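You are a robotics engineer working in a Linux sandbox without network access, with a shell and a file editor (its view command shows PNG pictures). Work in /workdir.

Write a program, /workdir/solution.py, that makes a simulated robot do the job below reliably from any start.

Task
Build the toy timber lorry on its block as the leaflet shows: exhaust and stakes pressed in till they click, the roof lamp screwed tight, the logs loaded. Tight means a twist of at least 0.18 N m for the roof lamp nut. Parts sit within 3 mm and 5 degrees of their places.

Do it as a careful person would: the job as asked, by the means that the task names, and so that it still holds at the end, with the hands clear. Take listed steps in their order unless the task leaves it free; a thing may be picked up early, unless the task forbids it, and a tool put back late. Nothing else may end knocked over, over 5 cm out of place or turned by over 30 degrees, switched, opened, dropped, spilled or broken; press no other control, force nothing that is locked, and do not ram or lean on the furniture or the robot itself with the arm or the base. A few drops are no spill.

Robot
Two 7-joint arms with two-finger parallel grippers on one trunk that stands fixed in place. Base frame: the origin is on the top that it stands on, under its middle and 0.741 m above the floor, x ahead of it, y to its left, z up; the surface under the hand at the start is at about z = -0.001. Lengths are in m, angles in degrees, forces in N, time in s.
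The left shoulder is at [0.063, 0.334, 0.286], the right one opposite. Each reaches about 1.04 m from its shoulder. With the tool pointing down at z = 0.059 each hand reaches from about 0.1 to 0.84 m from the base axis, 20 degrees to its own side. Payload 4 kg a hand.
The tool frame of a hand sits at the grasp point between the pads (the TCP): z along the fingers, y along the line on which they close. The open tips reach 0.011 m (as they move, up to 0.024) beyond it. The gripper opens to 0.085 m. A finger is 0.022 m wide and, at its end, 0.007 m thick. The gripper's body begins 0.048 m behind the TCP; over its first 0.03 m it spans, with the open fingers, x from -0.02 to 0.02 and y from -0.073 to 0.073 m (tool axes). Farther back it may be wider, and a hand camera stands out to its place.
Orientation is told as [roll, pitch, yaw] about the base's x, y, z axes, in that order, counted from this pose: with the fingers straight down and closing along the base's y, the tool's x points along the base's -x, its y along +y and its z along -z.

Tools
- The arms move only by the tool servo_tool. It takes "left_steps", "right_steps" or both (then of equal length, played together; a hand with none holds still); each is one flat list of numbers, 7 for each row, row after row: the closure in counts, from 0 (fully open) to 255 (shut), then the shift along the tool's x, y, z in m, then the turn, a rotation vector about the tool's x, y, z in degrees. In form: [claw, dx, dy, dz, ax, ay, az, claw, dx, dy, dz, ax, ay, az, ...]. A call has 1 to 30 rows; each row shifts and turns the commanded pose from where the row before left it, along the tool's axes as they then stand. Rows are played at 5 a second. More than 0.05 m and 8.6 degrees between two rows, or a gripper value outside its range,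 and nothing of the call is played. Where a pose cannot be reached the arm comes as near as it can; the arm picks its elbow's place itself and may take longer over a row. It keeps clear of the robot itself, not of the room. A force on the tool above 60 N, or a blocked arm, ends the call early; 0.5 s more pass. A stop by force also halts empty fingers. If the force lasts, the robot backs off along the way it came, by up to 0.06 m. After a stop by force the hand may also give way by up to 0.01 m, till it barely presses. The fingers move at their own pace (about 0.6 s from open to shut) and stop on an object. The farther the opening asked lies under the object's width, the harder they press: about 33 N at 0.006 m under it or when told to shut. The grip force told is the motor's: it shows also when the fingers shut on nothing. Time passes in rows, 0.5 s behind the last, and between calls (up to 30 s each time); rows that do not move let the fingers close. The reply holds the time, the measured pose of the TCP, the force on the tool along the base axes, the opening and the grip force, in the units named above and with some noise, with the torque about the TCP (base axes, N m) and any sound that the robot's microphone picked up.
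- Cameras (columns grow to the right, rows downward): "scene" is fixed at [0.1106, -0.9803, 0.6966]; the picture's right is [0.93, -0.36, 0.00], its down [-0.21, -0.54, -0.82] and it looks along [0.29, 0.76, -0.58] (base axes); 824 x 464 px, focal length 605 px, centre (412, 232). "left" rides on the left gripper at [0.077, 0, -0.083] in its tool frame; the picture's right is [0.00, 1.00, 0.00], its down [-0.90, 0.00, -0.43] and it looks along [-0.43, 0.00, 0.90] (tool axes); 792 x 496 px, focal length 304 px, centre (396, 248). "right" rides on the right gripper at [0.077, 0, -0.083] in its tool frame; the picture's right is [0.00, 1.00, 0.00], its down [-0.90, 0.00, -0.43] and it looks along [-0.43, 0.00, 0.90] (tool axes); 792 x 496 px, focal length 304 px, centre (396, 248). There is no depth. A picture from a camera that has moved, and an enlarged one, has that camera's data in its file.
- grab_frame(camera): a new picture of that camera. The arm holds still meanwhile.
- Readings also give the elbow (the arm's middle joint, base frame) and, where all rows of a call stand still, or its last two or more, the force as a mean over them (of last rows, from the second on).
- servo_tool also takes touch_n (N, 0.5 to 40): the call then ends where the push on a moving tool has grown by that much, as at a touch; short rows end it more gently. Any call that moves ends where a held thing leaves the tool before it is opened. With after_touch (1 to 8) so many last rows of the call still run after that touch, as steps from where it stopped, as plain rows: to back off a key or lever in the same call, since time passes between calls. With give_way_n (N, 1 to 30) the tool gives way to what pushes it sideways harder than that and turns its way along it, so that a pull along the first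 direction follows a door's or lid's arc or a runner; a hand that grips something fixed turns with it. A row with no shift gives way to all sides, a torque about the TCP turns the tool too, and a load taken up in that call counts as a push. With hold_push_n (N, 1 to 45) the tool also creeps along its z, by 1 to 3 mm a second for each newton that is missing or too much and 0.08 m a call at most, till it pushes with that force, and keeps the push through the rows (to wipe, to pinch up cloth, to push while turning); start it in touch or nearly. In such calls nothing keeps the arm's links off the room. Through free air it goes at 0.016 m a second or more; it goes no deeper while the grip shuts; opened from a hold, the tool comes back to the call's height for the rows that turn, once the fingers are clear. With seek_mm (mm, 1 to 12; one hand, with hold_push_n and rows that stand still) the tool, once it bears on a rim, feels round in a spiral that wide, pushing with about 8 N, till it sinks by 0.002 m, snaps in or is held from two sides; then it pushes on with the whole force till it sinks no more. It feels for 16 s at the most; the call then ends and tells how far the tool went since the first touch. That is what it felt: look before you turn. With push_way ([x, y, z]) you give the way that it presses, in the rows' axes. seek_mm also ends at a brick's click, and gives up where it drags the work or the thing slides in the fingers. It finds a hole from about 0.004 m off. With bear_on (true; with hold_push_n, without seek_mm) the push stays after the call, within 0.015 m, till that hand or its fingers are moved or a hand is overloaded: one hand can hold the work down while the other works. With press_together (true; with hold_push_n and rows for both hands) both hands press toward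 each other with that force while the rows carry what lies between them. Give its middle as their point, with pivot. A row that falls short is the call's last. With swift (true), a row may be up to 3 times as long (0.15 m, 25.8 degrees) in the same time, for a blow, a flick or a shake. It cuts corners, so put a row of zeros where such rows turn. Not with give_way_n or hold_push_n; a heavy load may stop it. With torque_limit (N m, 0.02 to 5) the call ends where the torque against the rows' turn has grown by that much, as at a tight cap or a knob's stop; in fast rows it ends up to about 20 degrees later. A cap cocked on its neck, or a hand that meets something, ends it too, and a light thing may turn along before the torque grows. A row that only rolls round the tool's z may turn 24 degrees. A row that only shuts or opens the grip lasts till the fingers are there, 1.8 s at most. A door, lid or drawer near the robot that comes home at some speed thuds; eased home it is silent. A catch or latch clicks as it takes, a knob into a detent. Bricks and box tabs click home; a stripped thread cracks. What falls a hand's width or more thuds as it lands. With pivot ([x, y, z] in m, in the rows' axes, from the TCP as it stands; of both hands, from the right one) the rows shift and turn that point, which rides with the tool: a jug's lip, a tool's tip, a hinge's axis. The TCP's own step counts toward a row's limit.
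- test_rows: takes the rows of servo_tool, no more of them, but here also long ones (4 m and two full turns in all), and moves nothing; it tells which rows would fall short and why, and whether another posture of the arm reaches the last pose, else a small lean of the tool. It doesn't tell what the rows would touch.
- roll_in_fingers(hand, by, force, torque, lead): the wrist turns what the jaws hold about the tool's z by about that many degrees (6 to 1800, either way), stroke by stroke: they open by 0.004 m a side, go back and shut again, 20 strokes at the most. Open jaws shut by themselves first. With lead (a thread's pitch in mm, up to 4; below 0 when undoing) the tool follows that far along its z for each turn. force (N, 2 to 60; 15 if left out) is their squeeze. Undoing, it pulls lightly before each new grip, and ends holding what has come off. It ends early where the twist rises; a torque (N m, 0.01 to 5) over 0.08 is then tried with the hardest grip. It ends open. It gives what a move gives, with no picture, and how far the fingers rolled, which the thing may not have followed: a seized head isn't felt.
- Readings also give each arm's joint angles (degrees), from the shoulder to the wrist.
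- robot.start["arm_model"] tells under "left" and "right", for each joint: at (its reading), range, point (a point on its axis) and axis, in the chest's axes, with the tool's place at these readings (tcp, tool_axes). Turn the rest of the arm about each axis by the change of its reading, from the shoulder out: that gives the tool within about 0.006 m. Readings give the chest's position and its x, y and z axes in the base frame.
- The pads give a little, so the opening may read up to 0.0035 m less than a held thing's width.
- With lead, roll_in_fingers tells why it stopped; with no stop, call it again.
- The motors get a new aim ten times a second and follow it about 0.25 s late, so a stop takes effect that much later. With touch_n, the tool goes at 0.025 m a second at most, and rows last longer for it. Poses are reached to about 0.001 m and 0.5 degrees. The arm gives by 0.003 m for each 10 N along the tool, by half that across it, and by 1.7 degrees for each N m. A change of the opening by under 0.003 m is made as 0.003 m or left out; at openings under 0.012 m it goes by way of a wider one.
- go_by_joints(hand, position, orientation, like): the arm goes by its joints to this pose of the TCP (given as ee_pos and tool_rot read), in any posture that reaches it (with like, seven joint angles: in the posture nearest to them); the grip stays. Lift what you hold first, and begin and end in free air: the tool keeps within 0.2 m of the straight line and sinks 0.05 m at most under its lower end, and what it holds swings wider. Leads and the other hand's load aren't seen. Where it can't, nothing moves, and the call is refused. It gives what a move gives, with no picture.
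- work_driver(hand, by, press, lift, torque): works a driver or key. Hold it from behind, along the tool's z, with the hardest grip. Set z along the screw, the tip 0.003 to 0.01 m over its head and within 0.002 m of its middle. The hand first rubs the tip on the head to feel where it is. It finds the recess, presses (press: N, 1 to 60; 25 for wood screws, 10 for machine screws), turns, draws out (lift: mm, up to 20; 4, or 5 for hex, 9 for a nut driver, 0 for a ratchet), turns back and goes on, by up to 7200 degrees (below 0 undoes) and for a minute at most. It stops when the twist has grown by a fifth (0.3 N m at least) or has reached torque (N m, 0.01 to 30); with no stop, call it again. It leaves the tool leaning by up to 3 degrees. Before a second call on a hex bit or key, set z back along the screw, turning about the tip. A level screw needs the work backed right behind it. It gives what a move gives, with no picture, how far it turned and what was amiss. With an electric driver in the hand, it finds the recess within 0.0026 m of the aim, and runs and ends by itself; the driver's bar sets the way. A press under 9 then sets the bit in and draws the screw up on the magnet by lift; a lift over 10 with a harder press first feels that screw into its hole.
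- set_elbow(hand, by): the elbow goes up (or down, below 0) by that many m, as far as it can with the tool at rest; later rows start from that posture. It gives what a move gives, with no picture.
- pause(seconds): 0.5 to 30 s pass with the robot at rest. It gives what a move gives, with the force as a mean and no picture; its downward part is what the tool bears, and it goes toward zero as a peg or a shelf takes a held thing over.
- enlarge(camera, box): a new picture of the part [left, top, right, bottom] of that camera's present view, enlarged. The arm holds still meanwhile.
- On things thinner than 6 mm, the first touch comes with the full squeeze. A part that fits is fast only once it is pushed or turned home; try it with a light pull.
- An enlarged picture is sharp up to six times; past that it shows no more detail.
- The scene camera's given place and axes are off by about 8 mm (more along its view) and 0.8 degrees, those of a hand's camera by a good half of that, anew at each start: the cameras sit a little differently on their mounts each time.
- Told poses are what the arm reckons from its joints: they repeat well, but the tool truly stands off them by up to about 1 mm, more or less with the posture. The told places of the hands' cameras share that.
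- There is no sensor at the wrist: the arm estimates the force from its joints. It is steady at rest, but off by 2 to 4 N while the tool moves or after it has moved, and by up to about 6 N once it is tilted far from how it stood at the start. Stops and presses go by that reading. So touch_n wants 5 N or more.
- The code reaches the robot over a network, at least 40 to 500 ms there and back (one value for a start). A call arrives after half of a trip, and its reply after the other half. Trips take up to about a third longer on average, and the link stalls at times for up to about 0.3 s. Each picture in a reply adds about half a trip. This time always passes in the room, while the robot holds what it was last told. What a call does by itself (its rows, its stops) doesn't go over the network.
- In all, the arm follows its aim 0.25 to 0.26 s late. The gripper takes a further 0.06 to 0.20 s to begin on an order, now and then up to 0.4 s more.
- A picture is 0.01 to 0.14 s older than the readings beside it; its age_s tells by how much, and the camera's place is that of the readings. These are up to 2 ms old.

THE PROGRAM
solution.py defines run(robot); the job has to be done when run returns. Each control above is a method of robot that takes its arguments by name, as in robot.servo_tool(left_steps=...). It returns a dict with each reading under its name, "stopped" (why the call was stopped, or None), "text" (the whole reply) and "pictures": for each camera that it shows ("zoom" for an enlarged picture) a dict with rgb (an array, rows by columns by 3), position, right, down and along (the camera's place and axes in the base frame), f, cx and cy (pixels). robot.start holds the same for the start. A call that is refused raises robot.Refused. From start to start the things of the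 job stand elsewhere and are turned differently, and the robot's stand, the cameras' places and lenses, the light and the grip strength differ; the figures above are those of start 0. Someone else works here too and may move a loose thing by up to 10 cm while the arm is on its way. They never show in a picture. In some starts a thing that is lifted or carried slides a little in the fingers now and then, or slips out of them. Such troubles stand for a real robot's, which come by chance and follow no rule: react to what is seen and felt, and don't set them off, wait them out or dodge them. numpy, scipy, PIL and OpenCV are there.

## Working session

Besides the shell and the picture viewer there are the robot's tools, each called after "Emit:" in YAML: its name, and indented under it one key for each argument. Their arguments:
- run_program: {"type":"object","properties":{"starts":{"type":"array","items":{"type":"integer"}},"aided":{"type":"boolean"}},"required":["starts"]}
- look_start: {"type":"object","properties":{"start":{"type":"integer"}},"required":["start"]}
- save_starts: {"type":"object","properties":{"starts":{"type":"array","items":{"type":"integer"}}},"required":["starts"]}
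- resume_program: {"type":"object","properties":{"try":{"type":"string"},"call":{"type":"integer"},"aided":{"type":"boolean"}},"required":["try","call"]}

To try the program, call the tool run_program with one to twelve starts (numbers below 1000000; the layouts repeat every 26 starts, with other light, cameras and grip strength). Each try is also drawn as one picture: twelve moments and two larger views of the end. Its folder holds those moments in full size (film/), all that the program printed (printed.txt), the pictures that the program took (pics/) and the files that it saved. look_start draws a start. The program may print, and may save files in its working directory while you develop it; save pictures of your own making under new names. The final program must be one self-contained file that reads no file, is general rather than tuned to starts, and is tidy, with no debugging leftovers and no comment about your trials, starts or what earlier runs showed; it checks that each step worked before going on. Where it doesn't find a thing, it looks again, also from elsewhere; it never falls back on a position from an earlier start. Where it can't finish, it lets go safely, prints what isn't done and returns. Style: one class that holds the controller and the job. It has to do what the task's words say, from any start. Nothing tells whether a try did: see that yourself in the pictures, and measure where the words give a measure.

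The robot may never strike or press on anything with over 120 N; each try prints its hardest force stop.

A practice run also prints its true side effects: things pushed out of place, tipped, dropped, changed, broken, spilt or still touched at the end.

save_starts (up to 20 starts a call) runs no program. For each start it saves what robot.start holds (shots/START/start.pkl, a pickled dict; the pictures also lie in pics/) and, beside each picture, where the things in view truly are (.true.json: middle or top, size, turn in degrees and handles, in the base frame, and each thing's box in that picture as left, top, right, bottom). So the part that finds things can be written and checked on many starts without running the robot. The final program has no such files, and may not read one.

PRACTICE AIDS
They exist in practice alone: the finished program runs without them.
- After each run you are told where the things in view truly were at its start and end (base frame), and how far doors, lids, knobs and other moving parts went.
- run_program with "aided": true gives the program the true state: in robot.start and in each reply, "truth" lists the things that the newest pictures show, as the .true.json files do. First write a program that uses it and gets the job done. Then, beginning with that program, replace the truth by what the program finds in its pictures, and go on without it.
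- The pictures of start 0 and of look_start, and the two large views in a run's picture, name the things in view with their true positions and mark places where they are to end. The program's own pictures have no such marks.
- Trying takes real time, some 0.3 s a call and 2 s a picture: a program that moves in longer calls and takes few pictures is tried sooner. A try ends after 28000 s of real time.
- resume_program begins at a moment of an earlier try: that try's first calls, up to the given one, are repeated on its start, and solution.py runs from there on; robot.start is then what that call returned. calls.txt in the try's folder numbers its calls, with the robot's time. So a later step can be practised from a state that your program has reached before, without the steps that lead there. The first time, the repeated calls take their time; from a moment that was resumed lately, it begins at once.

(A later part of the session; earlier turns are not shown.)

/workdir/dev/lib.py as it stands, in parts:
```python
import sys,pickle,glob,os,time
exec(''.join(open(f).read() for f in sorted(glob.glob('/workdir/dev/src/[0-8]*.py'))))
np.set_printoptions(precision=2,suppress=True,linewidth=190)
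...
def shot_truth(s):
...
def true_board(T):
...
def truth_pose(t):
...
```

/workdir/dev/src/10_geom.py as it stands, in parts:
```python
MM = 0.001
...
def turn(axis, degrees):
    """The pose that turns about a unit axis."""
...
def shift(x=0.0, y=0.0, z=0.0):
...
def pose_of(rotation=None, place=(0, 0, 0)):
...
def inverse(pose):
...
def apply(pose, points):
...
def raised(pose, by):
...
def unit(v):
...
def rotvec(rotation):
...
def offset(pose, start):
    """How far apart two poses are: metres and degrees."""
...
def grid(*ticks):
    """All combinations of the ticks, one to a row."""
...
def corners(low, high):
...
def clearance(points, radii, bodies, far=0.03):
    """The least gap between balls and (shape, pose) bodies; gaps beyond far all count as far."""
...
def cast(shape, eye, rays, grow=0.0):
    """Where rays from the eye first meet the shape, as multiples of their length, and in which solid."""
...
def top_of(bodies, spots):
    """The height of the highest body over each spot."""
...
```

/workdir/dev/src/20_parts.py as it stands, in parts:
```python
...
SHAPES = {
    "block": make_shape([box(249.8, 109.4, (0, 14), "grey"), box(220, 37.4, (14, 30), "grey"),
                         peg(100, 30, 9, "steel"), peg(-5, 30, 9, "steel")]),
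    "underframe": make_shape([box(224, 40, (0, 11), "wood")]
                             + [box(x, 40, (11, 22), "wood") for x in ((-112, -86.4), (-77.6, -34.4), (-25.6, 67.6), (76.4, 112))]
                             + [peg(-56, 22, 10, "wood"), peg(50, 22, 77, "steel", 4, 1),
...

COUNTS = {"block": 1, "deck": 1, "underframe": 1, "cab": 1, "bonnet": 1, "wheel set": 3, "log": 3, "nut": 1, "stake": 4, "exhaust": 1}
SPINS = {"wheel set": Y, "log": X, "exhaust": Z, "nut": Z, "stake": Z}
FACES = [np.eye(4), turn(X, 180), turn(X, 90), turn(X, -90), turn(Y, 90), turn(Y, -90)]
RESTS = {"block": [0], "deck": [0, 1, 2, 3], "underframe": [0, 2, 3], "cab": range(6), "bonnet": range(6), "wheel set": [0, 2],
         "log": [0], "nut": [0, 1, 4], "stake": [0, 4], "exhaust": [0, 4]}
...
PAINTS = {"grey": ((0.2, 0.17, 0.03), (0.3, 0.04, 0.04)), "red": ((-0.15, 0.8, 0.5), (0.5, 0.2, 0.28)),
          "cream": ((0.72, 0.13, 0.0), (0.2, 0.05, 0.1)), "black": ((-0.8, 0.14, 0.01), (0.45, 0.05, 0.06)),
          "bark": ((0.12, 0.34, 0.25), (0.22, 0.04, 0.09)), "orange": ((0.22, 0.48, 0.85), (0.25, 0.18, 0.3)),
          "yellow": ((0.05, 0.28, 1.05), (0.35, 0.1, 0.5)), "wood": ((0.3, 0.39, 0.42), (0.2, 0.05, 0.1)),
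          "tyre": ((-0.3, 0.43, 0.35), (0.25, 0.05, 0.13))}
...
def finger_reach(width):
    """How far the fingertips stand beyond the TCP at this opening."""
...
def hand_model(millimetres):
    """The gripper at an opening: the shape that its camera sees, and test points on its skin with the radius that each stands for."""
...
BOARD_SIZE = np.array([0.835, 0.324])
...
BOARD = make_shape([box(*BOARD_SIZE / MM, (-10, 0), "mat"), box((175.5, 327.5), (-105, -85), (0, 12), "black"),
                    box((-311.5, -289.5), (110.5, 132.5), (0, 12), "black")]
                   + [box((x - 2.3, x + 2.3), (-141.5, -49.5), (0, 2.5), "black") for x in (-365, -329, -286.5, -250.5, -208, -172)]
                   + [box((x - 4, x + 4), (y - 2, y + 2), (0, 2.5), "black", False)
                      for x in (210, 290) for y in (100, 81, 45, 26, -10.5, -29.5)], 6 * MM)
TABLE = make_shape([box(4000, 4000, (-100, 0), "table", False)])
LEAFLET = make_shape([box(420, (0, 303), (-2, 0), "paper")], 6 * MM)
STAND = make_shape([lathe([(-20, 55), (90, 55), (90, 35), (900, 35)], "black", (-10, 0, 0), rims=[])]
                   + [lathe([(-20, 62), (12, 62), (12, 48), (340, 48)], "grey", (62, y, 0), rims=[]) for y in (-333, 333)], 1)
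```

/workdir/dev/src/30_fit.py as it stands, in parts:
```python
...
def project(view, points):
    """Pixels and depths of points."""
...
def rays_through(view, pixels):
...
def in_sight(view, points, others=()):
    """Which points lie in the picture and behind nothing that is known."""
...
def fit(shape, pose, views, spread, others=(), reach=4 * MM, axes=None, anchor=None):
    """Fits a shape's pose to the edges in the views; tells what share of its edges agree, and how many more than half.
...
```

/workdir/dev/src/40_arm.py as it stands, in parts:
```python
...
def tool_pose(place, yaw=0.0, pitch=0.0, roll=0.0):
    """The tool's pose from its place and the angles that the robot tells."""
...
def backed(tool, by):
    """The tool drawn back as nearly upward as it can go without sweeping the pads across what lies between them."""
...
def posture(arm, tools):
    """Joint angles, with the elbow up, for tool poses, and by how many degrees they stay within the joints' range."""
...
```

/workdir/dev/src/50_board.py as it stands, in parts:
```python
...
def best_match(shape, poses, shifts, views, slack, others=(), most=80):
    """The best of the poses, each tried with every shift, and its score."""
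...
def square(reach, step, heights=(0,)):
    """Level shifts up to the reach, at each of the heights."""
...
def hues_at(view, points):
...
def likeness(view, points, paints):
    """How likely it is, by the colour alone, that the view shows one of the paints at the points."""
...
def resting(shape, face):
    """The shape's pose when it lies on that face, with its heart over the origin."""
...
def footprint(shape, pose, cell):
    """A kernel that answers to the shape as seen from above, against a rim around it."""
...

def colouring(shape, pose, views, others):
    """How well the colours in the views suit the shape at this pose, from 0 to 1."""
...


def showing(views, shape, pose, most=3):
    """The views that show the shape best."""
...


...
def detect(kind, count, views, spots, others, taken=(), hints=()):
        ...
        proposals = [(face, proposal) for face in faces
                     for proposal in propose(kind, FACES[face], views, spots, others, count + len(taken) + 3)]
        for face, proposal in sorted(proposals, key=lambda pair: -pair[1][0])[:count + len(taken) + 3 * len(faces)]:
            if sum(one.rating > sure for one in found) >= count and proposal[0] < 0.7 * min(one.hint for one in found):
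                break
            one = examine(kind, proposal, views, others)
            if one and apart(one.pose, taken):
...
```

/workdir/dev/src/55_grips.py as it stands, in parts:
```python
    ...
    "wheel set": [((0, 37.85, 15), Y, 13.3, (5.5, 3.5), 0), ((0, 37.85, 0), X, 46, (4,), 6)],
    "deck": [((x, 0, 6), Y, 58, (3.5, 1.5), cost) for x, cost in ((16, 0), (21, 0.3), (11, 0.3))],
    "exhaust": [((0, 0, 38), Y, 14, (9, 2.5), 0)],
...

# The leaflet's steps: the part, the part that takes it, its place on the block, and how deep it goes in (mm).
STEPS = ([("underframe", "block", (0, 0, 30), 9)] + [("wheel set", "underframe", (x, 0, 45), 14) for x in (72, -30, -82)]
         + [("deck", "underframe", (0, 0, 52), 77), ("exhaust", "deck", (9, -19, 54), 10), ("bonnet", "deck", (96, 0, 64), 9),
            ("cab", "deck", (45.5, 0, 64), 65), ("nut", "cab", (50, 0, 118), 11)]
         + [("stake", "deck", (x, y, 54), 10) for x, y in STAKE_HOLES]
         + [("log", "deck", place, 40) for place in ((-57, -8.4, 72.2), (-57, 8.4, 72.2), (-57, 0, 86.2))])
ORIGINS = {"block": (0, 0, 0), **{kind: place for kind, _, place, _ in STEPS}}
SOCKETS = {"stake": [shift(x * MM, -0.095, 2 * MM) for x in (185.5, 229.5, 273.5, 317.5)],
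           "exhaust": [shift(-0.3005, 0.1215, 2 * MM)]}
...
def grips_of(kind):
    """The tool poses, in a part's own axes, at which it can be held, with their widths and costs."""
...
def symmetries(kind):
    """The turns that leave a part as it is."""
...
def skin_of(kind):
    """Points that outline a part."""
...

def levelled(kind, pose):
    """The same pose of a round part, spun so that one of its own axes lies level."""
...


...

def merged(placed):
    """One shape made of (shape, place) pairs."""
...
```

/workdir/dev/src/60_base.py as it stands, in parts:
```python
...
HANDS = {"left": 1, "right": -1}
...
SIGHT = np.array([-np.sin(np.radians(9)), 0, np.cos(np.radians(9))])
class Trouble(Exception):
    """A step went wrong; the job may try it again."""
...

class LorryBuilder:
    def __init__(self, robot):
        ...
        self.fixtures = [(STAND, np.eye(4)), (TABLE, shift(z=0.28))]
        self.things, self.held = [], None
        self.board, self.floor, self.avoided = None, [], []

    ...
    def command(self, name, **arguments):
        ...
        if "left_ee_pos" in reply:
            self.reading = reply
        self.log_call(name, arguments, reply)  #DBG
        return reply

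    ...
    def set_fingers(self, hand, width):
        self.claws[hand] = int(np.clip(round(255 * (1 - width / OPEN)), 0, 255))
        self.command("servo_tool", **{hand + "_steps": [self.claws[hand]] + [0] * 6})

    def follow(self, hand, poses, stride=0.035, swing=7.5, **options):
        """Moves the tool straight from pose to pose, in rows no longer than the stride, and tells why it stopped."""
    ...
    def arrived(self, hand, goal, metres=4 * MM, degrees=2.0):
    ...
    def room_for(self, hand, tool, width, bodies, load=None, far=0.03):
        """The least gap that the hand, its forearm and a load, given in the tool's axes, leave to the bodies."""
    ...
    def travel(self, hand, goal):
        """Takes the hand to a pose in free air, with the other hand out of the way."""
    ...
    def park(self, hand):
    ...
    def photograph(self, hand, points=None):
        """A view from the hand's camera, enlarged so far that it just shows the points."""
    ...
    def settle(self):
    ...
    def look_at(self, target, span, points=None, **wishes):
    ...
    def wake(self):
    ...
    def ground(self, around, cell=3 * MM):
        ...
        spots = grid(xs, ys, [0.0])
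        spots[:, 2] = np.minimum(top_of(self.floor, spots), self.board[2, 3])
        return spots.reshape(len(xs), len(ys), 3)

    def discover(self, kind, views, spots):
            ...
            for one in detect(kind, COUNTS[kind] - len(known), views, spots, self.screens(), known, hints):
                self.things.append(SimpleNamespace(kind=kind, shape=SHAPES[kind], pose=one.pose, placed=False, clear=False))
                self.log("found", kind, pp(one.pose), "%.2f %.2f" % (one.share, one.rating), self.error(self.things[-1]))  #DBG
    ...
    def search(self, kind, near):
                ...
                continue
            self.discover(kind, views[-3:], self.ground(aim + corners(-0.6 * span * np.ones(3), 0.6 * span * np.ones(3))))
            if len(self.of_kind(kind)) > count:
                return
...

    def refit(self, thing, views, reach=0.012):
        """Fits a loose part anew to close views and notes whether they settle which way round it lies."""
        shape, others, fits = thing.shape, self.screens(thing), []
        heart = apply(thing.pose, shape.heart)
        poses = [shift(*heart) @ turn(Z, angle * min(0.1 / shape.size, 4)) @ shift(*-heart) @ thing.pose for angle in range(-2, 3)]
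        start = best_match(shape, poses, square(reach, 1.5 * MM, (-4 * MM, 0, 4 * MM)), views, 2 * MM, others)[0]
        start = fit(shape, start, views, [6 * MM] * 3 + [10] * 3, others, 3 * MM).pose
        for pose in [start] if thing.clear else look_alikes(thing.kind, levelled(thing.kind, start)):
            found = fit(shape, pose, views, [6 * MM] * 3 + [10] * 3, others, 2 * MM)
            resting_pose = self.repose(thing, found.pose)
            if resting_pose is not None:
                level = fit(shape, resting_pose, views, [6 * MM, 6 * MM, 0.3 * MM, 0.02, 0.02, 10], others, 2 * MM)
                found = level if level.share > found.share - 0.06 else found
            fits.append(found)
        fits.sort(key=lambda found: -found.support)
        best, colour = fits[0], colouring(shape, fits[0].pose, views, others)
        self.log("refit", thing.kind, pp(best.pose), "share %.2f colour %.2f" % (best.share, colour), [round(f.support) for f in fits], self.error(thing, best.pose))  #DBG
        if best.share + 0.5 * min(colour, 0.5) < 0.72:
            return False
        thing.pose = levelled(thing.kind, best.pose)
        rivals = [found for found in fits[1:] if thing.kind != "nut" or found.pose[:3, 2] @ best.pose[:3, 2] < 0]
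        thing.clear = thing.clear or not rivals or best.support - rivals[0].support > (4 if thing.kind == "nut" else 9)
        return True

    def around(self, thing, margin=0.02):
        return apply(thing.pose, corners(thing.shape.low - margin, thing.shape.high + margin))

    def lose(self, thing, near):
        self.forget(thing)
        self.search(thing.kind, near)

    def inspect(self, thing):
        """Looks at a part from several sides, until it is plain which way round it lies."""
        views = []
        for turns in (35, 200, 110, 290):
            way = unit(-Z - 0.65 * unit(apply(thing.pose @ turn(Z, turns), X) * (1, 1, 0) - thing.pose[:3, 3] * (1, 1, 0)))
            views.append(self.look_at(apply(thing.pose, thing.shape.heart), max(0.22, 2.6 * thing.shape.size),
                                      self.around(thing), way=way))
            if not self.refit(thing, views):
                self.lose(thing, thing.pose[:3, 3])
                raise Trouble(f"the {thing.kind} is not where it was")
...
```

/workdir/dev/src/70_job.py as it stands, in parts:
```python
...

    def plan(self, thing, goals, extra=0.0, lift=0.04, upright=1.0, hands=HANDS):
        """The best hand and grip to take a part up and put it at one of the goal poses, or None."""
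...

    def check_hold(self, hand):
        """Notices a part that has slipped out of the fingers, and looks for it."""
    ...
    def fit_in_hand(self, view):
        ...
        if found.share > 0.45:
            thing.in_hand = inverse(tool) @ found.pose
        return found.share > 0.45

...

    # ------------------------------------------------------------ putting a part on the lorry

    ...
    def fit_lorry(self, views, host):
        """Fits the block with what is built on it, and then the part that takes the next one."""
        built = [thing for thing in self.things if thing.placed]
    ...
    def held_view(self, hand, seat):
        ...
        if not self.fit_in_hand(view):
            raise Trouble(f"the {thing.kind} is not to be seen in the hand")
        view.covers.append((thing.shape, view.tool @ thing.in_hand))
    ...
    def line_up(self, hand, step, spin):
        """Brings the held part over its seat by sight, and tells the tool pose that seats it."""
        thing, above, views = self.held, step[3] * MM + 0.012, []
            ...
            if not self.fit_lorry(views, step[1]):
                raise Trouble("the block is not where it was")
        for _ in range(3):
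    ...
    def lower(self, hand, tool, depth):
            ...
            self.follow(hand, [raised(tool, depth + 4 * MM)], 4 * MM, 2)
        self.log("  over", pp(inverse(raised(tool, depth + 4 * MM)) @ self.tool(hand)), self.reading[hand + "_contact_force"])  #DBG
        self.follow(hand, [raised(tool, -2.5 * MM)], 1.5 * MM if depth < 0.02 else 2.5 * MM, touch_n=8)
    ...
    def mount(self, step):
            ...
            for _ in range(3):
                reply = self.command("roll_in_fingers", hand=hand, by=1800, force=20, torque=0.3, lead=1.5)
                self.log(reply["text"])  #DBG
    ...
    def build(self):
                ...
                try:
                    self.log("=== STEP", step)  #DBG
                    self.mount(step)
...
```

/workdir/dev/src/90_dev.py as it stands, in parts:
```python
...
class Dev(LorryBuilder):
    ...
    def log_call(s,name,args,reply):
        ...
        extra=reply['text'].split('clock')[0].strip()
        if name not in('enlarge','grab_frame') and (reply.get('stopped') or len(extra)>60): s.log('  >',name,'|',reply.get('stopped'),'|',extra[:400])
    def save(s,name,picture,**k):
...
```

View /workdir/dev/m.png

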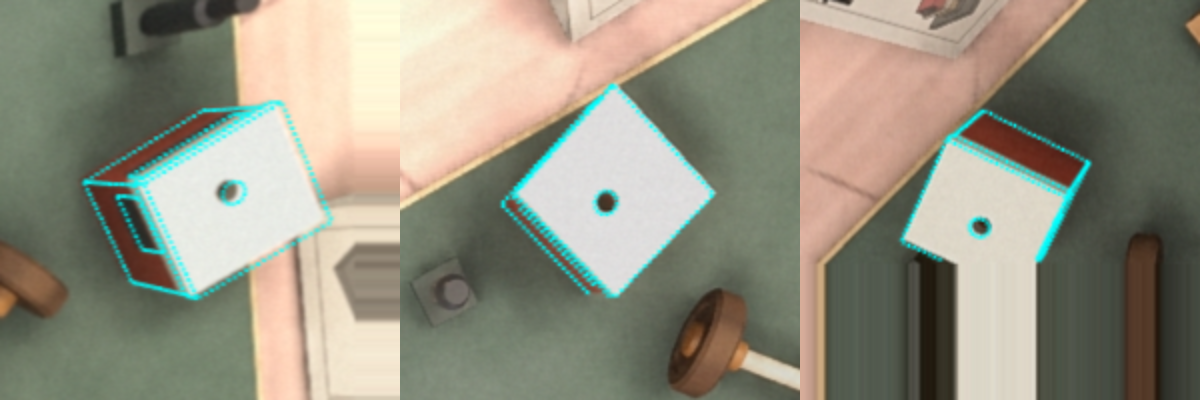

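```bash
cd /workdir/dev; python - <<'E'
import re
def sub(f,a,b,n=1):
    s=open('src/'+f).read();assert s.count(a)>=1,(f,a[:60]);open('src/'+f,'w').write(s.replace(a,b,n))
s=open('src/50_board.py').read()
i,j=s.index('def colouring'),s.index('def showing')
s=s[:i]+'''def painted(view, shape, pose, others, ticks, grow):
    """Points on the shape that the view shows, their paints, and the area that each stands for."""
    eye, (pixels, depths) = view.camera[:3, 3], project(view, apply(pose, shape.box))
    rays = rays_through(view, grid(*np.linspace(pixels.min(axis=0), pixels.max(axis=0), ticks).T))
    depth, solid = cast(shape, apply(inverse(pose), eye), rays @ pose[:3, :3], grow)
    points, paints = eye + rays[depth < 9] * depth[depth < 9, None], shape.paint[solid[depth < 9]]
    seen = in_sight(view, points, others)
    return points[seen], paints[seen], np.ptp(pixels, axis=0).prod() * (depths.mean() / view.f / ticks) ** 2


def colouring(shape, pose, views, others):
    """How well the colours in the views suit the shape at this pose, from 0 to 1."""
    chances = [np.zeros(1)]
    for view in views:
        points, paints, _ = painted(view, shape, pose, others, 24, -0.5 * MM)
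        chances += [likeness(view, points[paints == paint], [paint]) for paint in PAINTS if paint in paints]
    return np.concatenate(chances).mean()


def red_misfit(shape, pose, views, others):
    """The area in square mm over which the views show red where the shape has none, or none where it has."""
    misfit = 0.0
    for view in views if "red" in shape.paint else []:
        points, paints, area = painted(view, shape, pose, others, 48, 0.0)
        red = hues_at(view, points)[:, 1] - view.mat[1] > 0.45
        misfit += ((red != (paints == "red")) & (paints != "hole")).sum() * area / MM ** 2
    return misfit


'''+s[j:]
open('src/50_board.py','w').write(s)
sub('50_board.py','''count + len(taken) + 3)]
        for face, proposal in sorted(proposals, key=lambda pair: -pair[1][0])[:count + len(taken) + 3 * len(faces)]:
            if sum(one.rating > sure for one in found) >= count and proposal[0] < 0.7 * min(one.hint for one in found):
                break
''','''count + len(taken) + 11)]
        proposals = sorted(proposals, key=lambda pair: -pair[1][0])[:count + len(taken) + max(11, 3 * len(faces))]
        for rank, (face, proposal) in enumerate(proposals):
            if sum(one.rating > sure for one in found) >= count and (
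                    rank > count + 2 or proposal[0] < 0.7 * min(one.hint for one in found)):
                break
''')
sub('20_parts.py','"cab": 1, "bonnet": 1, "wheel','"bonnet": 1, "cab": 1, "wheel')
s=open('src/55_grips.py').read()
i,j=s.index('def levelled'),s.index('def merged')
s=s[:i]+'''def unspun(kind, pose, like):
    """The same pose of a round part, spun to come as near as it can to another pose."""
    if kind not in SPINS:
        return pose
    return pose @ turn(SPINS[kind], np.degrees(rotvec(inverse(pose) @ like) @ SPINS[kind]))


def levelled(kind, pose):
    """The same pose of a round part, spun so that one of its own axes lies level."""
    if kind not in SPINS or abs(pose[2, :3] @ SPINS[kind]) > 0.999:
        return pose
    across = X if SPINS[kind] is Y else Y
    angle = np.degrees(np.arctan2(-pose[2, :3] @ across, pose[2, :3] @ np.cross(SPINS[kind], across)))
    return pose @ turn(SPINS[kind], (angle + 90) % 180 - 90)


def look_alikes(kind, pose):
    """The poses that a part's outline alone does not tell from this one."""
    quarters, over = [turn(Z, angle) for angle in (0, 90, 180, 270)], [np.eye(4), turn(Y, 180)]
    turns = {"nut": over + [turn(Y, 90), turn(Y, -90), turn(X, 90), turn(X, -90)], "stake": over, "exhaust": over,
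             "block": quarters[::2], "underframe": quarters[::2], "deck": [a @ b for a in over for b in quarters[::2]],
             "bonnet": [a @ b for a in over for b in quarters], "cab": [a @ b for a in FACES for b in quarters]}
    centre = shift(0, 0, 6 * MM) if kind == "deck" else shift(*SHAPES[kind].centre)
    return [pose @ centre @ one @ inverse(centre) for one in turns.get(kind, [np.eye(4)])]


'''+s[j:]
open('src/55_grips.py','w').write(s)
sub('55_grips.py','''# The leaflet's steps: the part, the part that takes it, its place on the block, and how deep it goes in (mm).''','''# The leaflet's steps: the part, the part that takes it, its place on the block, and how deep it goes in (mm).''')
sub('55_grips.py','((-57, -8.4, 72.2), (-57, 8.4, 72.2), (-57, 0, 86.2))','((-57, -8, 72.2), (-57, 8, 72.2), (-57, 0, 86.2))')
sub('55_grips.py','((16, 0), (21, 0.3), (11, 0.3))','((16, 1), (21, 0.5), (27, 0), (11, 1.5))')
sub('55_grips.py','''ORIGINS = {''','''PRESS_FITS = ("exhaust", "stake")
ORIGINS = {''')
s=open('src/60_base.py').read()
i=s.index('    def refit(self')
s=s[:i]+'''    def refit(self, thing, views, reach=0.012):
        """Fits a loose part anew to close views, and notes whether they settle which way round it lies."""
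        kind, shape, others, fits = thing.kind, thing.shape, self.screens(thing), []
        heart, free = apply(thing.pose, shape.heart), [6 * MM] * 3 + [10] * 3
        poses = [shift(*heart) @ turn(Z, angle * min(0.1 / shape.size, 4)) @ shift(*-heart) @ thing.pose for angle in range(-2, 3)]
        start = best_match(shape, poses, square(reach, 1.5 * MM, np.arange(-2, 3) * reach / 3), views, 2 * MM, others)[0]
        start = levelled(kind, unspun(kind, fit(shape, start, views, free, others, 3 * MM).pose, thing.pose))
        for pose in [start] if thing.clear else look_alikes(kind, start):
            found = fit(shape, pose, views, free, others, 2 * MM if pose is start else 3 * MM)
            resting_pose = self.repose(thing, found.pose)
            if resting_pose is not None:
                level = fit(shape, resting_pose, views, [6 * MM, 6 * MM, 0.3 * MM, 0.02, 0.02, 10], others, 2 * MM)
                found = level if level.share > found.share - 0.06 else found
            found.pose = levelled(kind, unspun(kind, found.pose, pose))
            found.misfit = red_misfit(shape, found.pose, views, others)
            fits.append(found)
        best, *rivals = sorted(fits, key=lambda found: found.misfit / 2 - found.support)
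        colour = colouring(shape, best.pose, views, others)
        self.log("refit", kind, pp(best.pose), "share %.2f colour %.2f" % (best.share, colour), [(round(f.support), round(f.misfit)) for f in [best] + rivals[:4]], self.error(thing, best.pose))  #DBG
        if best.share + 0.5 * min(colour, 0.5) < 0.72:
            return False

        def beaten(rival):
            same_up = rival.pose[:3, 2] @ best.pose[:3, 2] > 0.95
            if offset(unspun(kind, rival.pose, best.pose), best.pose)[1] < 18 or rival.misfit - best.misfit > 50:
                return True
            return best.support - rival.support > (4 if kind in SPINS else 9) and not (same_up and "red" in shape.paint)

        thing.pose, thing.clear = best.pose, all(map(beaten, rivals))
        return True

    def around(self, thing, margin=0.02):
        return apply(thing.pose, corners(thing.shape.low - margin, thing.shape.high + margin))

    def lose(self, thing, near):
        self.forget(thing)
        self.search(thing.kind, near)

    def locate(self, thing, views, reach=0.012):
        """Refits a loose part; one that has gone is searched for."""
        if not self.refit(thing, views, reach):
            self.lose(thing, thing.pose[:3, 3])
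            raise Trouble(f"the {thing.kind} is not where it was")

    def inspect(self, thing, views=()):
        """Looks at a part from several sides, until it is plain which way round it lies."""
        views, front = list(views), np.degrees(np.arctan2(thing.pose[1, 0], thing.pose[0, 0]))
        for turns in (35, 200, 110, 290):
            way = unit(-Z - 0.65 * turn(Z, front + turns)[:3, 0])
            views.append(self.look_at(apply(thing.pose, thing.shape.heart), max(0.22, 2.6 * thing.shape.size),
                                      self.around(thing), way=way))
            self.locate(thing, views)
            if thing.clear and len(views) > 1:
                return
        thing.clear = True
'''
open('src/60_base.py','w').write(s)
sub('60_base.py','''        self.things, self.held = [], None
''','''        self.things, self.held, self.heard = [], None, ""
        self.steps = [SimpleNamespace(kind=kind, host=host, place=np.array(place) * MM, depth=depth * MM, part=None)
                      for kind, host, place, depth in STEPS]
''')
sub('60_base.py','''            self.reading = reply
''','''            self.reading = reply
        self.heard += " ".join(row for row in reply["text"].splitlines() if row.startswith("heard"))
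''')
sub('60_base.py','''        spots[:, 2] = np.minimum(top_of(self.floor, spots), self.board[2, 3])
''','''        lorry = [(thing.shape, thing.pose) for thing in self.things if thing.placed]
        spots[:, 2] = np.maximum(np.minimum(top_of(self.floor, spots), self.board[2, 3]), top_of(lorry, spots))
''')
sub('60_base.py','''np.ones(3))))
            if len''','''np.ones(3))))
            if len''')
sub('90_dev.py',"""        if name not in""","""        if 'heard' in reply['text']: s.log('  HEARD',[r for r in reply['text'].splitlines() if 'heard' in r])
        if name not in""")
sub('90_dev.py',"s.log('  >',name,'|',reply.get('stopped'),'|',extra[:400])","s.log('  >',name,'|',str(reply.get('stopped'))[:150].replace('the force on the tool changed by as much as was asked; the commanded pose now lies on the row\\'s line, as far along as the tool got','TOUCH').split('; the commanded')[0],'|',extra[:300])")
s=open('src/70_job.py').read()
i,j=s.index('    def plan(self'),s.index('    def check_hold')
s=s[:i]+'''    def plan(self, thing, wish, hands=HANDS, near=None, bodies=None):
        """The best hand and grip to take a part up and put it at one of the wished poses, or None."""
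        grips, bodies = grips_of(thing.kind), bodies or self.bodies(thing)
        picks, puts = thing.pose @ symmetries(thing.kind) @ grips.poses[:, None], wish.goals @ grips.poses[:, None]
        detour = 0 if near is None else 0.5 * np.abs(picks[..., :3, :3] - near[:3, :3]).sum(axis=(-1, -2))
        options = []
        for hand in hands:
            pick_costs = self.stances(hand, picks, 0.07, 1.0) + detour
            useful = np.flatnonzero(np.isfinite(pick_costs).any(axis=1))
            put_costs = self.stances(hand, puts[useful], wish.lift, wish.upright) + wish.costs
            for g, costs in zip(useful, put_costs):
                own = grips.costs[g] + 0.3 * (hand in self.parked)
                options.append((own + pick_costs[g].min() + costs.min(), own, hand, g, pick_costs[g], costs))
        best = SimpleNamespace(cost=1000.0)
        for count, (least, own, hand, g, pick_costs, put_costs) in enumerate(sorted(options, key=lambda option: option[0])):
            if least > best.cost - 0.05 or count > (60 if best.cost < 1000 else 400):
                break
            width, model = grips.widths[g], hand_model(round(grips.widths[g] / MM) + 7)
            if clearance(apply(grips.poses[g], model.points), model.radii, [(thing.shape, np.eye(4))]) < 2.4 * MM:
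                continue
            pick, i, opening = self.best_stance(hand, picks[g], pick_costs, width, (0.014, 7 * MM), bodies,
                                                best.cost - own - put_costs.min())
            if i is not None:
                put, j, _ = self.best_stance(hand, puts[g], put_costs, width, (6 * MM,), bodies, best.cost - own - pick)
                if j is not None:
                    best = SimpleNamespace(cost=own + pick + put, hand=hand, grip=grips.poses[g], width=width, opening=opening,
                                           tool=picks[g, i], goal=wish.goals[j])
        self.log("plan", thing.kind, *([best.hand, "%.1f" % best.cost, "grip", pp(best.grip), "pick", pp(best.tool), "put", pp(best.goal @ best.grip), round(best.opening / MM)] if best.cost < 1000 else ["NONE"]))  #DBG
        return best if best.cost < 1000 else None

    def seat(self, step):
        """Where the step's part belongs, going by the part that takes it."""
        return self.of_kind(step.host)[0].pose @ shift(*step.place - np.array(ORIGINS[step.host]) * MM)

    def seat_wish(self, step):
        """The poses at which the step's part may be let go; a log may roll the last bit down beside its neighbour."""
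        drops, spins = np.array([0, 4, 8, 11, 13, 16] if step.kind == "log" else [0]), symmetries(step.kind)
        spins = spins[::3] if step.kind == "log" else spins
        return SimpleNamespace(goals=np.concatenate([raised(self.seat(step), drop * MM) @ spins for drop in drops]),
                               costs=np.repeat(drops / 3, len(spins)), lift=step.depth + 0.02,
                               upright={"nut": 150, "stake": 2, "exhaust": 2}.get(step.kind, 1))

    def rest_wish(self, thing, count, spins):
        """Poses at which a part can be laid down on a bare piece of the board, the right way up for choice."""
        cell, middle = 5 * MM, np.array([0.45, 0.0])
        ticks = [np.arange(-half - cell, half + 2 * cell, cell) for half in BOARD_SIZE / 2]
        spots = apply(self.board, grid(*ticks, [0]))
        bare = np.abs(top_of(self.bodies(thing), spots) - spots[:, 2]) < MM
        room = cv2.distanceTransform(np.uint8(bare).reshape(len(ticks[0]), -1), cv2.DIST_L2, 3) * cell
        goals, costs = [], []
        for face in RESTS[thing.kind]:
            rest, cost = resting(thing.shape, FACES[face]), (0, 60, 30, 30, 30, 30)[face]
            cost = 60 - 2 * cost if thing.kind in PRESS_FITS else cost
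            for yaw in range(0, 360, 30):
                covered = np.uint8(footprint(thing.shape, turn(Z, yaw) @ rest, cell) > 0)
                least = cv2.erode(room, covered, borderType=cv2.BORDER_CONSTANT, borderValue=0).ravel()
                prices = np.where(least > 0.01, np.maximum(0.05 - least, 0) * 150, np.inf)
                prices += np.linalg.norm(spots[:, :2] - middle, axis=1) * 10
                for _ in range(count):
                    i = prices.argmin()
                    goals.append(shift(*spots[i]) @ pose_of(self.board[:3, :3]) @ turn(Z, yaw) @ rest @ spins)
                    costs += [prices[i] + cost] * len(spins)
                    prices[np.linalg.norm(spots - spots[i], axis=1) < 0.12] = np.inf
        return SimpleNamespace(goals=np.concatenate(goals), costs=np.array(costs), lift=0.05, upright=1)

    # ------------------------------------------------------------ taking a part up

    def go_to(self, hand, tool):
        """Travels to a pose that the plan needs; where the arm cannot, later plans keep away from it."""
        try:
            self.travel(hand, tool)
        except Unreached:
            self.avoided.append((hand, tool))
            raise

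    def free(self, hand, tool, room=0.012):
        load = None if self.held is None else apply(self.held.in_hand, skin_of(self.held.kind))
        return posture(self.arms[hand], tool)[1] > 4 and self.room_for(hand, tool, self.width(hand), self.bodies(), load) > room

    def hover_over(self, thing, hand, tool):
        """A pose over the grip from which the hand's camera sees the part."""
        top = apply(thing.pose, thing.shape.box)[:, 2].max()
        for height in (0.045, 0.03, 0.015):
            hover = backed(tool, max(min(top, tool[2, 3] + 0.04) + height + finger_reach(self.width(hand)) - tool[2, 3], 0.04))
            if posture(self.arms[hand], hover)[1] > 4:
                break
        return hover

    def side_view(self, thing, hand, tool):
        """A view of a part from beside the line of the grip, with the hand turned as for the grip."""
        heart, span = apply(thing.pose, thing.shape.heart), max(0.21, 2.6 * thing.shape.size)
        poses = [pose_of(tool[:3, :3], heart - tool[:3, :3] @ (far * span * unit(SIGHT + (x, y, 0)) + self.mounts[hand][:3, 3]))
                 for far in (1, 1.3) for x, y in ((0, 0.4), (0, -0.4), (0.2, 0), (-0.25, 0.4), (-0.25, -0.4))]
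        for pose in poses:
            if self.free(hand, pose, 0.02):
                self.go_to(hand, pose)
                self.settle()
                return self.photograph(hand, self.around(thing))
        return self.look_at(heart, span, self.around(thing), hands=[hand])

    def approach(self, thing, wish):
        """Looks closely at a part and brings a hand over it; tells the plan, or None where no grip serves the wish."""
        plan = self.plan(thing, wish)
        if plan is None:
            return None
        hand = plan.hand
        self.set_fingers(hand, plan.opening)
        views = [self.side_view(thing, hand, plan.tool)]
        self.locate(thing, views)
        if not thing.clear and thing.kind == "bonnet":
            self.inspect(thing, views)
        for _ in range(4):
            plan = self.plan(thing, wish, [hand], plan.tool)
            if plan is None:
                return None
            hover = self.hover_over(thing, hand, plan.tool)
            if len(views) > 1 and self.arrived(hand, hover, 0.02, 12):
                return plan
            self.go_to(hand, hover)
            self.settle()
            views = [views[0], self.photograph(hand, self.around(thing))]
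            self.locate(thing, views, 6 * MM)
            if not thing.clear:
                self.inspect(thing, views)
        raise Trouble(f"the {thing.kind} does not keep still")

    def take(self, thing, wish):
        """Grips a part so that the wish can be met, and lifts it; tells the plan, or None."""
        plan = self.approach(thing, wish)
        if plan is None:
            return None
        hand = plan.hand
        if abs(self.width(hand) - plan.opening) > 2 * MM:
            self.set_fingers(hand, plan.opening)
        self.follow(hand, [backed(plan.tool, 0.035)], 0.012, 4)
        stopped = self.follow(hand, [backed(plan.tool, 0.03), backed(plan.tool, 8 * MM)], 4 * MM, touch_n=8)
        stopped = stopped or self.follow(hand, [plan.tool], 2.5 * MM, touch_n=8)
        if not self.arrived(hand, plan.tool, 2.5 * MM):
            self.avoided += [] if stopped else [(hand, plan.tool)]
            self.follow(hand, [backed(self.tool(hand), 0.06)], 0.015)
            raise Trouble(f"the fingers do not get down to the {thing.kind}")
        self.set_fingers(hand, 0)
        self.log("gripped", thing.kind, "width %.1f of %.1f" % (self.width(hand) / MM, plan.width / MM), "off", pp(inverse(plan.tool) @ self.tool(hand)), self.reading[hand + "_grip_force"])  #DBG
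        if not -5 * MM < self.width(hand) - plan.width < 2.5 * MM:
            self.set_fingers(hand, plan.opening)
            self.follow(hand, [backed(self.tool(hand), 0.06)], 0.015)
            raise Trouble(f"the fingers have not got the {thing.kind}")
        missed = inverse(self.tool(hand)) @ plan.tool
        thing.in_hand, thing.width, thing.hand = shift(missed[0, 3], 0, missed[2, 3]) @ inverse(plan.grip), plan.width, hand
        self.held = thing
        self.lift(hand)
        return plan

    def lift(self, hand):
        """Lifts the held part straight up, until it is over all that stands under or through it."""
        start, thing = self.tool(hand), self.held
        body = apply(start @ thing.in_hand, grid(*np.linspace(thing.shape.low - 4 * MM, thing.shape.high + 4 * MM, (12))
                                                 .T[1:], np.arange(thing.shape.low[0], thing.shape.high[0], 4 * MM))[:, [2, 0, 1]])
        rise = np.clip(top_of(self.bodies(), body).max() + 0.012 - body[:, 2].min(), 0.04, 0.16)
        self.follow(hand, [raised(start, 0.015)], 5 * MM)
        self.check_hold(hand)
        self.follow(hand, [raised(start, rise)], 0.012)
        self.check_hold(hand)

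'''+s[j:s.index('    # ------------------------------------------------------------ putting a part on the lorry')]
s=s.replace('''            thing.in_hand = inverse(tool) @ found.pose
''','''            thing.in_hand = unspun(thing.kind, inverse(tool) @ found.pose, thing.in_hand)
''')
s=s.replace('''        body = apply(start @ thing.in_hand, grid(*np.linspace(thing.shape.low - 4 * MM, thing.shape.high + 4 * MM, (12))
                                                 .T[1:], np.arange(thing.shape.low[0], thing.shape.high[0], 4 * MM))[:, [2, 0, 1]])
''','''        body = apply(start @ thing.in_hand, grid(*map(np.arange, thing.shape.low, thing.shape.high + 4 * MM, [4 * MM] * 3)))
''')
open('src/70_job.py','w').write(s)
E
cat > src/75_mount.py <<'E'
    def held_view(self, hand, points):
        """A view of the held part together with the given points."""
        self.settle()
        self.check_hold(hand)
        thing = self.held
        thing.pose = self.tool(hand) @ thing.in_hand
        view = self.photograph(hand, np.r_[self.around(thing, 0.012), points])
        if not self.fit_in_hand(view):
            raise Trouble(f"the {thing.kind} is not to be seen in the hand")
        view.covers.append((thing.shape, view.tool @ thing.in_hand))
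        return view

    def feel_down(self, hand, tool, start, end=-2.5 * MM, force=6):
        """Lowers the tool from one height over a pose toward another; tells the height at which it comes to bear."""
        self.follow(hand, [raised(tool, start + 2 * MM)], 4 * MM, 2)
        self.follow(hand, [raised(tool, start)], 1.2 * MM, 2)
        heights = [start]
        while heights[-1] > end:
            heights.append(heights[-1] - (3 * MM if 0.014 < heights[-1] < start - 0.018 else MM))
        self.follow(hand, [raised(tool, height) for height in heights[1:]], touch_n=force)
        self.check_hold(hand)
        self.log("  down", pp(inverse(tool) @ self.tool(hand)), self.reading[hand + "_contact_force"])  #DBG
        return self.tool(hand)[2, 3] - tool[2, 3]

    def put_down(self):
        """Lays the held part down on a bare piece of the board."""
        thing, hand = self.held, self.held.hand
        self.lift(hand)
        wish = self.rest_wish(thing, 3, symmetries(thing.kind))
        for _ in range(8):
            tools = wish.goals @ inverse(thing.in_hand)
            costs = self.stances(hand, tools, wish.lift, wish.upright) + wish.costs
            _, i, _ = self.best_stance(hand, tools, costs, thing.width, (6 * MM,), self.bodies(), np.inf)
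            if i is None:
                break
            goal = wish.goals[i]
            self.log("put down at", pp(goal), "tool", pp(tools[i]))  #DBG
            site = apply(goal, grid(*np.linspace(thing.shape.low - 0.01, thing.shape.high + 0.01, 9).T))
            site[:, 2] = self.board[2, 3]
            try:
                self.go_to(hand, raised(tools[i], 0.05))
            except Unreached:
                site = None
            if site is not None:
                view = self.held_view(hand, site)
                seen = site[in_sight(view, site, self.screens())]
                if (np.abs(hues_at(view, seen) - view.mat)[:, 1] > 0.12).sum() <= 0.08 * len(seen):
                    self.feel_down(hand, goal @ inverse(thing.in_hand), 8 * MM, -6 * MM)
                    return self.let_go(hand)
            wish.costs[np.linalg.norm(wish.goals[:, :2, 3] - goal[:2, 3], axis=1) < 0.05] = np.inf
        self.follow(hand, [raised(self.tool(hand), self.board[2, 3] - self.tool(hand)[2, 3])], 4 * MM, touch_n=6)
        self.let_go(hand)

    def clear_way(self, thing, wish):
        """Lays aside a loose part that keeps the hand from meeting the wish for this one."""
        loose = [other for other in self.things if not other.placed and other is not thing]
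        plan = self.plan(thing, wish, bodies=self.bodies(thing, *loose))
        for other in loose if plan else []:
            if any(np.isinf(self.crowding(plan.hand, tool, plan.width, plan.opening, [(other.shape, other.pose)]))
                   for tool in (plan.tool, plan.goal @ plan.grip)) and self.lay_anew(other):
                return True
        return False

    def lay_anew(self, thing):
        """Takes a part up in any way and lays it down where, and as, it is easier to grip."""
        if self.take(thing, self.rest_wish(thing, 2, symmetries(thing.kind)[::9])):
            self.put_down()
            return True
        return False

    def fetch(self, step):
        """Takes up a part for the step and tells the plan; None if something had to be found or moved first."""
        wish = self.seat_wish(step)
        loose = sorted((thing for thing in self.of_kind(step.kind) if not thing.placed),
                       key=lambda thing: (thing.tries, offset(thing.pose, self.seat(step))[0]))
        if not loose:
            return self.search(step.kind, self.board[:3, 3])
        for thing in loose:
            thing.tries += 1
            plan = self.take(thing, wish)
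            if plan:
                return plan
        for thing in loose:
            self.inspect(thing)
            plan = self.take(thing, wish)
            if plan or self.clear_way(thing, wish) or self.lay_anew(thing):
                return plan
        if not any(self.clear_way(thing, self.rest_wish(thing, 2, symmetries(thing.kind)[::9])) for thing in loose):
            raise Trouble(f"the {step.kind} lies where no hand can grip it")

    # ------------------------------------------------------------ putting a part on the lorry

    def fit_lorry(self, views, host="block", reach=0.03):
        """Fits the block with what is built on it, and then the part that takes the next one."""
        built = [thing for thing in self.things if thing.placed]
        block, rigid = self.of_kind("block")[0], [thing for thing in built if thing.kind not in SPINS]
        whole = merged([(thing.shape, np.array(ORIGINS[thing.kind]) * MM) for thing in rigid])
        others, level = self.screens(*built), [5 * MM, 5 * MM, 0.5 * MM, 0.1, 0.1, 3]
        screens = others + [(thing.shape, thing.pose) for thing in built if thing.kind in SPINS]
        found = fit(whole, block.pose, views, level, screens, 3 * MM)
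        if found.share < 0.68:
            poses = [block.pose @ turn(Z, angle * reach / 0.03) for angle in range(-10, 11)]
            start = best_match(whole, poses, square(reach, reach / 20), views, reach / 15, others, 150)[0]
            found = max(found, fit(whole, start, views, level, others, reach / 10), key=lambda one: one.share - 0.1 * (one is not found))
        self.log("lorry", pp(inverse(block.pose) @ found.pose), "%.2f" % found.share)  #DBG
        if found.share < 0.5:
            return False
        moved = found.pose @ inverse(block.pose)
        for thing in built:
            thing.pose = moved @ thing.pose
        if host != "block":
            host = self.of_kind(host)[0]
            host.pose = fit(host.shape, block.pose @ shift(*np.array(ORIGINS[host.kind]) * MM), views,
                            [0.4 * MM, 0.4 * MM, 0.1 * MM, 0.05, 0.05, 0.3], self.screens(host), MM).pose
            self.log("host", host.kind, pp(inverse(block.pose) @ host.pose))  #DBG
        return True

    def lorry_views(self, span, count=2):
        """Views of the whole lorry from either side."""
        block = self.of_kind("block")[0]
        points = apply(block.pose, corners((-0.45 * span, -0.25 * span, 0), (0.45 * span, 0.25 * span, 0.14)))
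        ways = [unit(block.pose[:3, :3] @ way) for way in ((0.15, 0.5, -1), (-0.15, -0.5, -1))]
        return [self.look_at(apply(block.pose, 0.06 * Z), span, points, way=way) for way in ways[:count]]

    def find_lorry(self):
        for span in (0.36, 0.5):
            if self.fit_lorry(self.lorry_views(span), reach=span - 0.3):
                return
        raise Trouble("the block is nowhere to be seen")

    def seating(self, step, spin):
        """The tool pose that seats the held part, aimed at the mouth of its seat."""
        return raised(self.seat(step) @ shift(z=step.depth) @ spin @ inverse(self.held.in_hand), -step.depth)

    def sight_seat(self, hand, step, views):
        views = views + [self.held_view(hand, apply(self.seat(step), corners((-0.045, -0.04, 0), (0.045, 0.04, 0.01))))]
        if not self.fit_lorry(views, step.host):
            raise Misplaced("the block is not where it was")
        return views

    def line_up(self, hand, step, spin):
        """Brings the held part over its seat by sight, and tells the tool pose that seats it."""
        above, views = step.depth + 0.012, []
        hover = raised(self.seating(step, spin), above)
        asides = [raised(shift(*(hover[:3, :2] @ way) * (1, 1, 0)) @ hover, up) for up in (0.015, 0.05)
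                  for way in ((-0.03, 0.06), (-0.03, -0.06), (0, 0.06), (0, -0.06), (-0.06, 0))]
        for pose in [pose for pose in asides if self.free(hand, pose)][:1]:
            self.go_to(hand, pose)
            views = self.sight_seat(hand, step, [])
        for _ in range(4):
            self.go_to(hand, raised(self.seating(step, spin), above))
            self.sight_seat(hand, step, views)
            tool = self.seating(step, spin)
            if self.room_for(hand, tool, self.held.width, self.bodies()) < -MM:
                break
            if self.arrived(hand, raised(tool, above), 4 * MM, 3):
                return tool
        raise Trouble(f"the {step.kind} lies badly in the fingers")

    def peck(self, hand, tool, start, enough, count):
        """Lowers the held part into its seat; where it catches, tries again a little to the side. Tells if it got in."""
        lowest, tries = start, 0
        for _ in range(count):
            aside = shift(*turn(Z, 137.5 * tries)[:3, 0] * 0.55 * MM * np.sqrt(tries))
            height = self.feel_down(hand, aside @ tool, start)
            if height < enough:
                return True
            if height < lowest - 4 * MM and tries:
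                tool, tries = aside @ tool, 0
            lowest, start, tries = min(lowest, height), height + 2.5 * MM, tries + 1
        return False

    def touch_rim(self, hand, step, tool):
        """Feels for the face beside a seat's mouth, and corrects the tool pose along the camera's line of sight."""
        thing, seat = self.held, self.seat(step)
        ways = [unit(tool[:3, 1] * (side, side, 0)) for side in (1, -1)]
        way = max(ways, key=lambda way: self.room_for(hand, raised(shift(*4 * MM * way) @ tool, step.depth), thing.width,
                                                      self.bodies(), far=3 * MM) - MM * way @ seat[:3, 1] * np.sign(step.place[1]))
        error = self.feel_down(hand, shift(*4 * MM * way) @ tool, step.depth + 5 * MM, step.depth - 7 * MM) - step.depth
        sight = apply(thing.in_hand, np.zeros(3)) - self.mounts[hand][:3, 3]
        sight = tool[:3, :3] @ sight
        self.log("  rim error %.1f" % (error / MM))  #DBG
        self.follow(hand, [raised(self.tool(hand), 3 * MM)])
        return shift(*sight / min(sight[2], -0.7 * np.linalg.norm(sight)) * error) @ tool

    def insert(self, hand, step, spin):
        """Lowers the held part into its seat, or a press fit or the nut into its mouth; tells the tool pose that seats it."""
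        for count in (6, 12, 18):
            tool, enough = self.line_up(hand, step, spin), 3 * MM
            if step.kind in PRESS_FITS:
                tool, enough = self.touch_rim(hand, step, tool), step.depth - 1.4 * MM
            elif step.kind == "nut":
                enough = step.depth + 3 * MM
            if self.peck(hand, tool, step.depth + 3 * MM, enough, count):
                if step.kind in SPINS:
                    return tool
                self.held_view(hand, np.zeros((0, 3)))
                if all(np.less(offset(self.tool(hand) @ self.held.in_hand, self.seat(step)), (3.5 * MM, 2))):
                    return tool
            self.follow(hand, [raised(self.tool(hand), tool[2, 3] + step.depth + 0.012 - self.tool(hand)[2, 3])], 5 * MM)
        raise Trouble(f"the {step.kind} does not go into its seat")

    def push_in(self, hand, tool):
        """Pushes the held press fit down as hard as the grip allows; tells whether it clicked."""
        at, self.heard = self.tool(hand), ""
        for beyond in (2, 5, 8):
            self.follow(hand, [raised(at, tool[2, 3] - beyond * MM - at[2, 3])], 1.5 * MM)
            self.log("  push", beyond, pp(inverse(tool) @ self.tool(hand)), self.reading[hand + "_contact_force"], self.heard)  #DBG
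            if self.clicked():
                break
        self.follow(hand, [raised(self.tool(hand), max(self.reading[hand + "_contact_force"][2] - 4, 0) * 0.3 * MM)])
        return self.clicked()

    def clicked(self):
        return "snap" in self.heard or "click" in self.heard

    def upright_over(self, point, width, opening, bodies):
        """A hand and a tool pose at a point, with the fingers pointing straight down."""
        tools = np.array([tool_pose(point, yaw) for yaw in range(0, 360, 10)])
        options = [self.best_stance(hand, tools, self.stances(hand, tools, 0.04, 1) + (hand in self.parked)
                                    + np.abs(tools - self.tool(hand)).sum(axis=(1, 2)) / 4,
                                    width, (opening - width,), bodies, np.inf)[:2] + (hand,) for hand in HANDS]
        _, i, hand = min(options, key=lambda option: option[0])
        if i is None:
            raise Trouble("there is no room for the hand")
        return hand, tools[i]

    def press_top(self, step):
        """Presses a part that stands in the mouth of its seat home with the shut fingertips; tells whether it clicked."""
        top = apply(self.seat(step), SHAPES[step.kind].high * Z) + finger_reach(0) * Z
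        hand, tool = self.upright_over(top, 0, 0, self.bodies(step.part))
        self.go_to(hand, raised(tool, 0.035))
        self.set_fingers(hand, 0)
        self.heard = ""
        if self.feel_down(hand, tool, 0.015, -5 * MM) > -3 * MM:
            for force in (20, 32, 45):
                if not self.clicked():
                    self.command("servo_tool", **{hand + "_steps": [255, 0, 0, 0, 0, 0, 0] * 6}, hold_push_n=force)
                    self.log("  press", force, pp(inverse(tool) @ self.tool(hand)), self.reading[hand + "_contact_force"], self.heard)  #DBG
        self.follow(hand, [raised(tool, 0.05)], 0.01)
        self.set_fingers(hand, 0.05)
        return self.clicked()

    def screw_down(self, hand):
        for _ in range(3):
            reply = self.command("roll_in_fingers", hand=hand, by=1800, force=20, torque=0.26, lead=1.5)
            self.log(reply["text"])  #DBG
            if reply["stopped"]:
                break

    def confirm(self, step, views):
        """Fits the step's part where it should be, and tells whether it is there."""
        thing, seat = step.part, self.seat(step)
        found = fit(thing.shape, seat, views, [2 * MM, 2 * MM, 0.5 * MM, 2, 2, 2], self.screens(thing), 3 * MM)
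        metres, degrees = offset(unspun(thing.kind, found.pose, seat), seat)
        self.log("PLACED", thing.kind, pp(inverse(seat) @ found.pose), "%.2f" % found.share)  #DBG
        thing.pose = seat
        return True

    def mount(self, step):
        """Fetches the step's part, puts it in its place and checks it."""
        plan = self.fetch(step)
        if plan is None:
            return
        thing, hand = self.held, plan.hand
        tool = self.insert(hand, step, inverse(self.seat(step)) @ plan.goal)
        fast = step.kind not in PRESS_FITS or self.push_in(hand, tool)
        if step.kind == "nut":
            self.screw_down(hand)
        self.let_go(hand)
        step.part = thing
        fast = fast or self.press_top(step)
        self.settle()
        thing.placed = self.confirm(step, [self.photograph(hand, self.around(thing, 0.03))])

    def carry_out(self, step):
        for _ in range(12):
            try:
                self.log("=== STEP", step.kind, step.place)  #DBG
                self.mount(step)
            except Trouble as trouble:
                self.log("TROUBLE", trouble)  #DBG
                if self.held:
                    self.put_down()
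                if isinstance(trouble, Misplaced):
                    self.find_lorry()
            if step.part:
                return

    def build(self):
        self.wake()
        self.survey()
        block = self.of_kind("block")[0]
        self.inspect(block)
        block.placed = True
        for step in self.steps:
            self.carry_out(step)
            if not step.part:
                break
        for hand in HANDS:
            self.park(hand)
E
python - <<'E'
def sub(f,a,b,n=1):
    s=open('/workdir/dev/src/'+f).read();assert s.count(a)>=1,(f,a[:60]);open('/workdir/dev/src/'+f,'w').write(s.replace(a,b,n))
sub('60_base.py','''class LorryBuilder:''','''class Misplaced(Trouble):
    """The block is not where it was last seen."""


class LorryBuilder:''')
sub('60_base.py','placed=False, clear=False)','placed=False, clear=False, tries=0)')
E
./build.sh main; cat > t22.py <<'E'
# offline planning on true layouts
from lib import *
class Off(LorryBuilder):
    def log(s,*a):
        if s.verbose: print('   ',*a)
def make(s):
    st=pickle.load(open(f'/workdir/shots/{s}/start.pkl','rb'));R=SimpleNamespace(start=st);b=Off(R);b.verbose=False;T=shot_truth(s);b.board=true_board(T)
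    b.floor=[(BOARD,b.board),(TABLE,raised(b.board,-.01))];b.fixtures=[(STAND,np.eye(4)),(LEAFLET,b.board@shift(0,.193,-.004)@turn(X,60.4))]+b.floor
    for t in T:
        if t['name'] in NAMES:
            k,P=truth_pose(t)
            if k not in('nut','wheel set') and 5<t['tilt']<40 and k!='log': pass
            b.things.append(SimpleNamespace(kind=k,shape=SHAPES[k],pose=P,placed=k=='block',clear=True,tries=0,t=t))
    if not b.of_kind('exhaust'): b.things.append(SimpleNamespace(kind='exhaust',shape=SHAPES['exhaust'],pose=b.board@SOCKETS['exhaust'][0],placed=False,t={'tilt':0}))
    return b
if __name__=='__main__':
  for s in map(int,sys.argv[1:]):
    b=make(s);out=[];t0=time.time()
    for step in b.steps:
        loose=sorted([t for t in b.of_kind(step.kind) if not t.placed],key=lambda t:offset(t.pose,b.seat(step))[0])
        if not loose:
            out.append(step.kind[:3]+'?');th=SimpleNamespace(kind=step.kind,shape=SHAPES[step.kind]);b.things.append(th)
        else:
            for th in loose:
                p=b.plan(th,b.seat_wish(step))
                if p: break
            if p: out.append('%s%s%.0f'%(step.kind[:3],p.hand[0].upper(),p.cost))
            else:
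                th=loose[0];p=b.plan(th,b.rest_wish(th,2,symmetries(th.kind)[::9]));out.append('%s**%s(t%d)'%(step.kind[:3],p and round(p.cost),th.t['tilt']))
        th.pose=b.seat(step);th.placed=True
    print(s,'%.0fs'%(time.time()-t0),' '.join(out),flush=True)
E
ls ../shots | wc -l
```

```text
1864 solution.py
29
```

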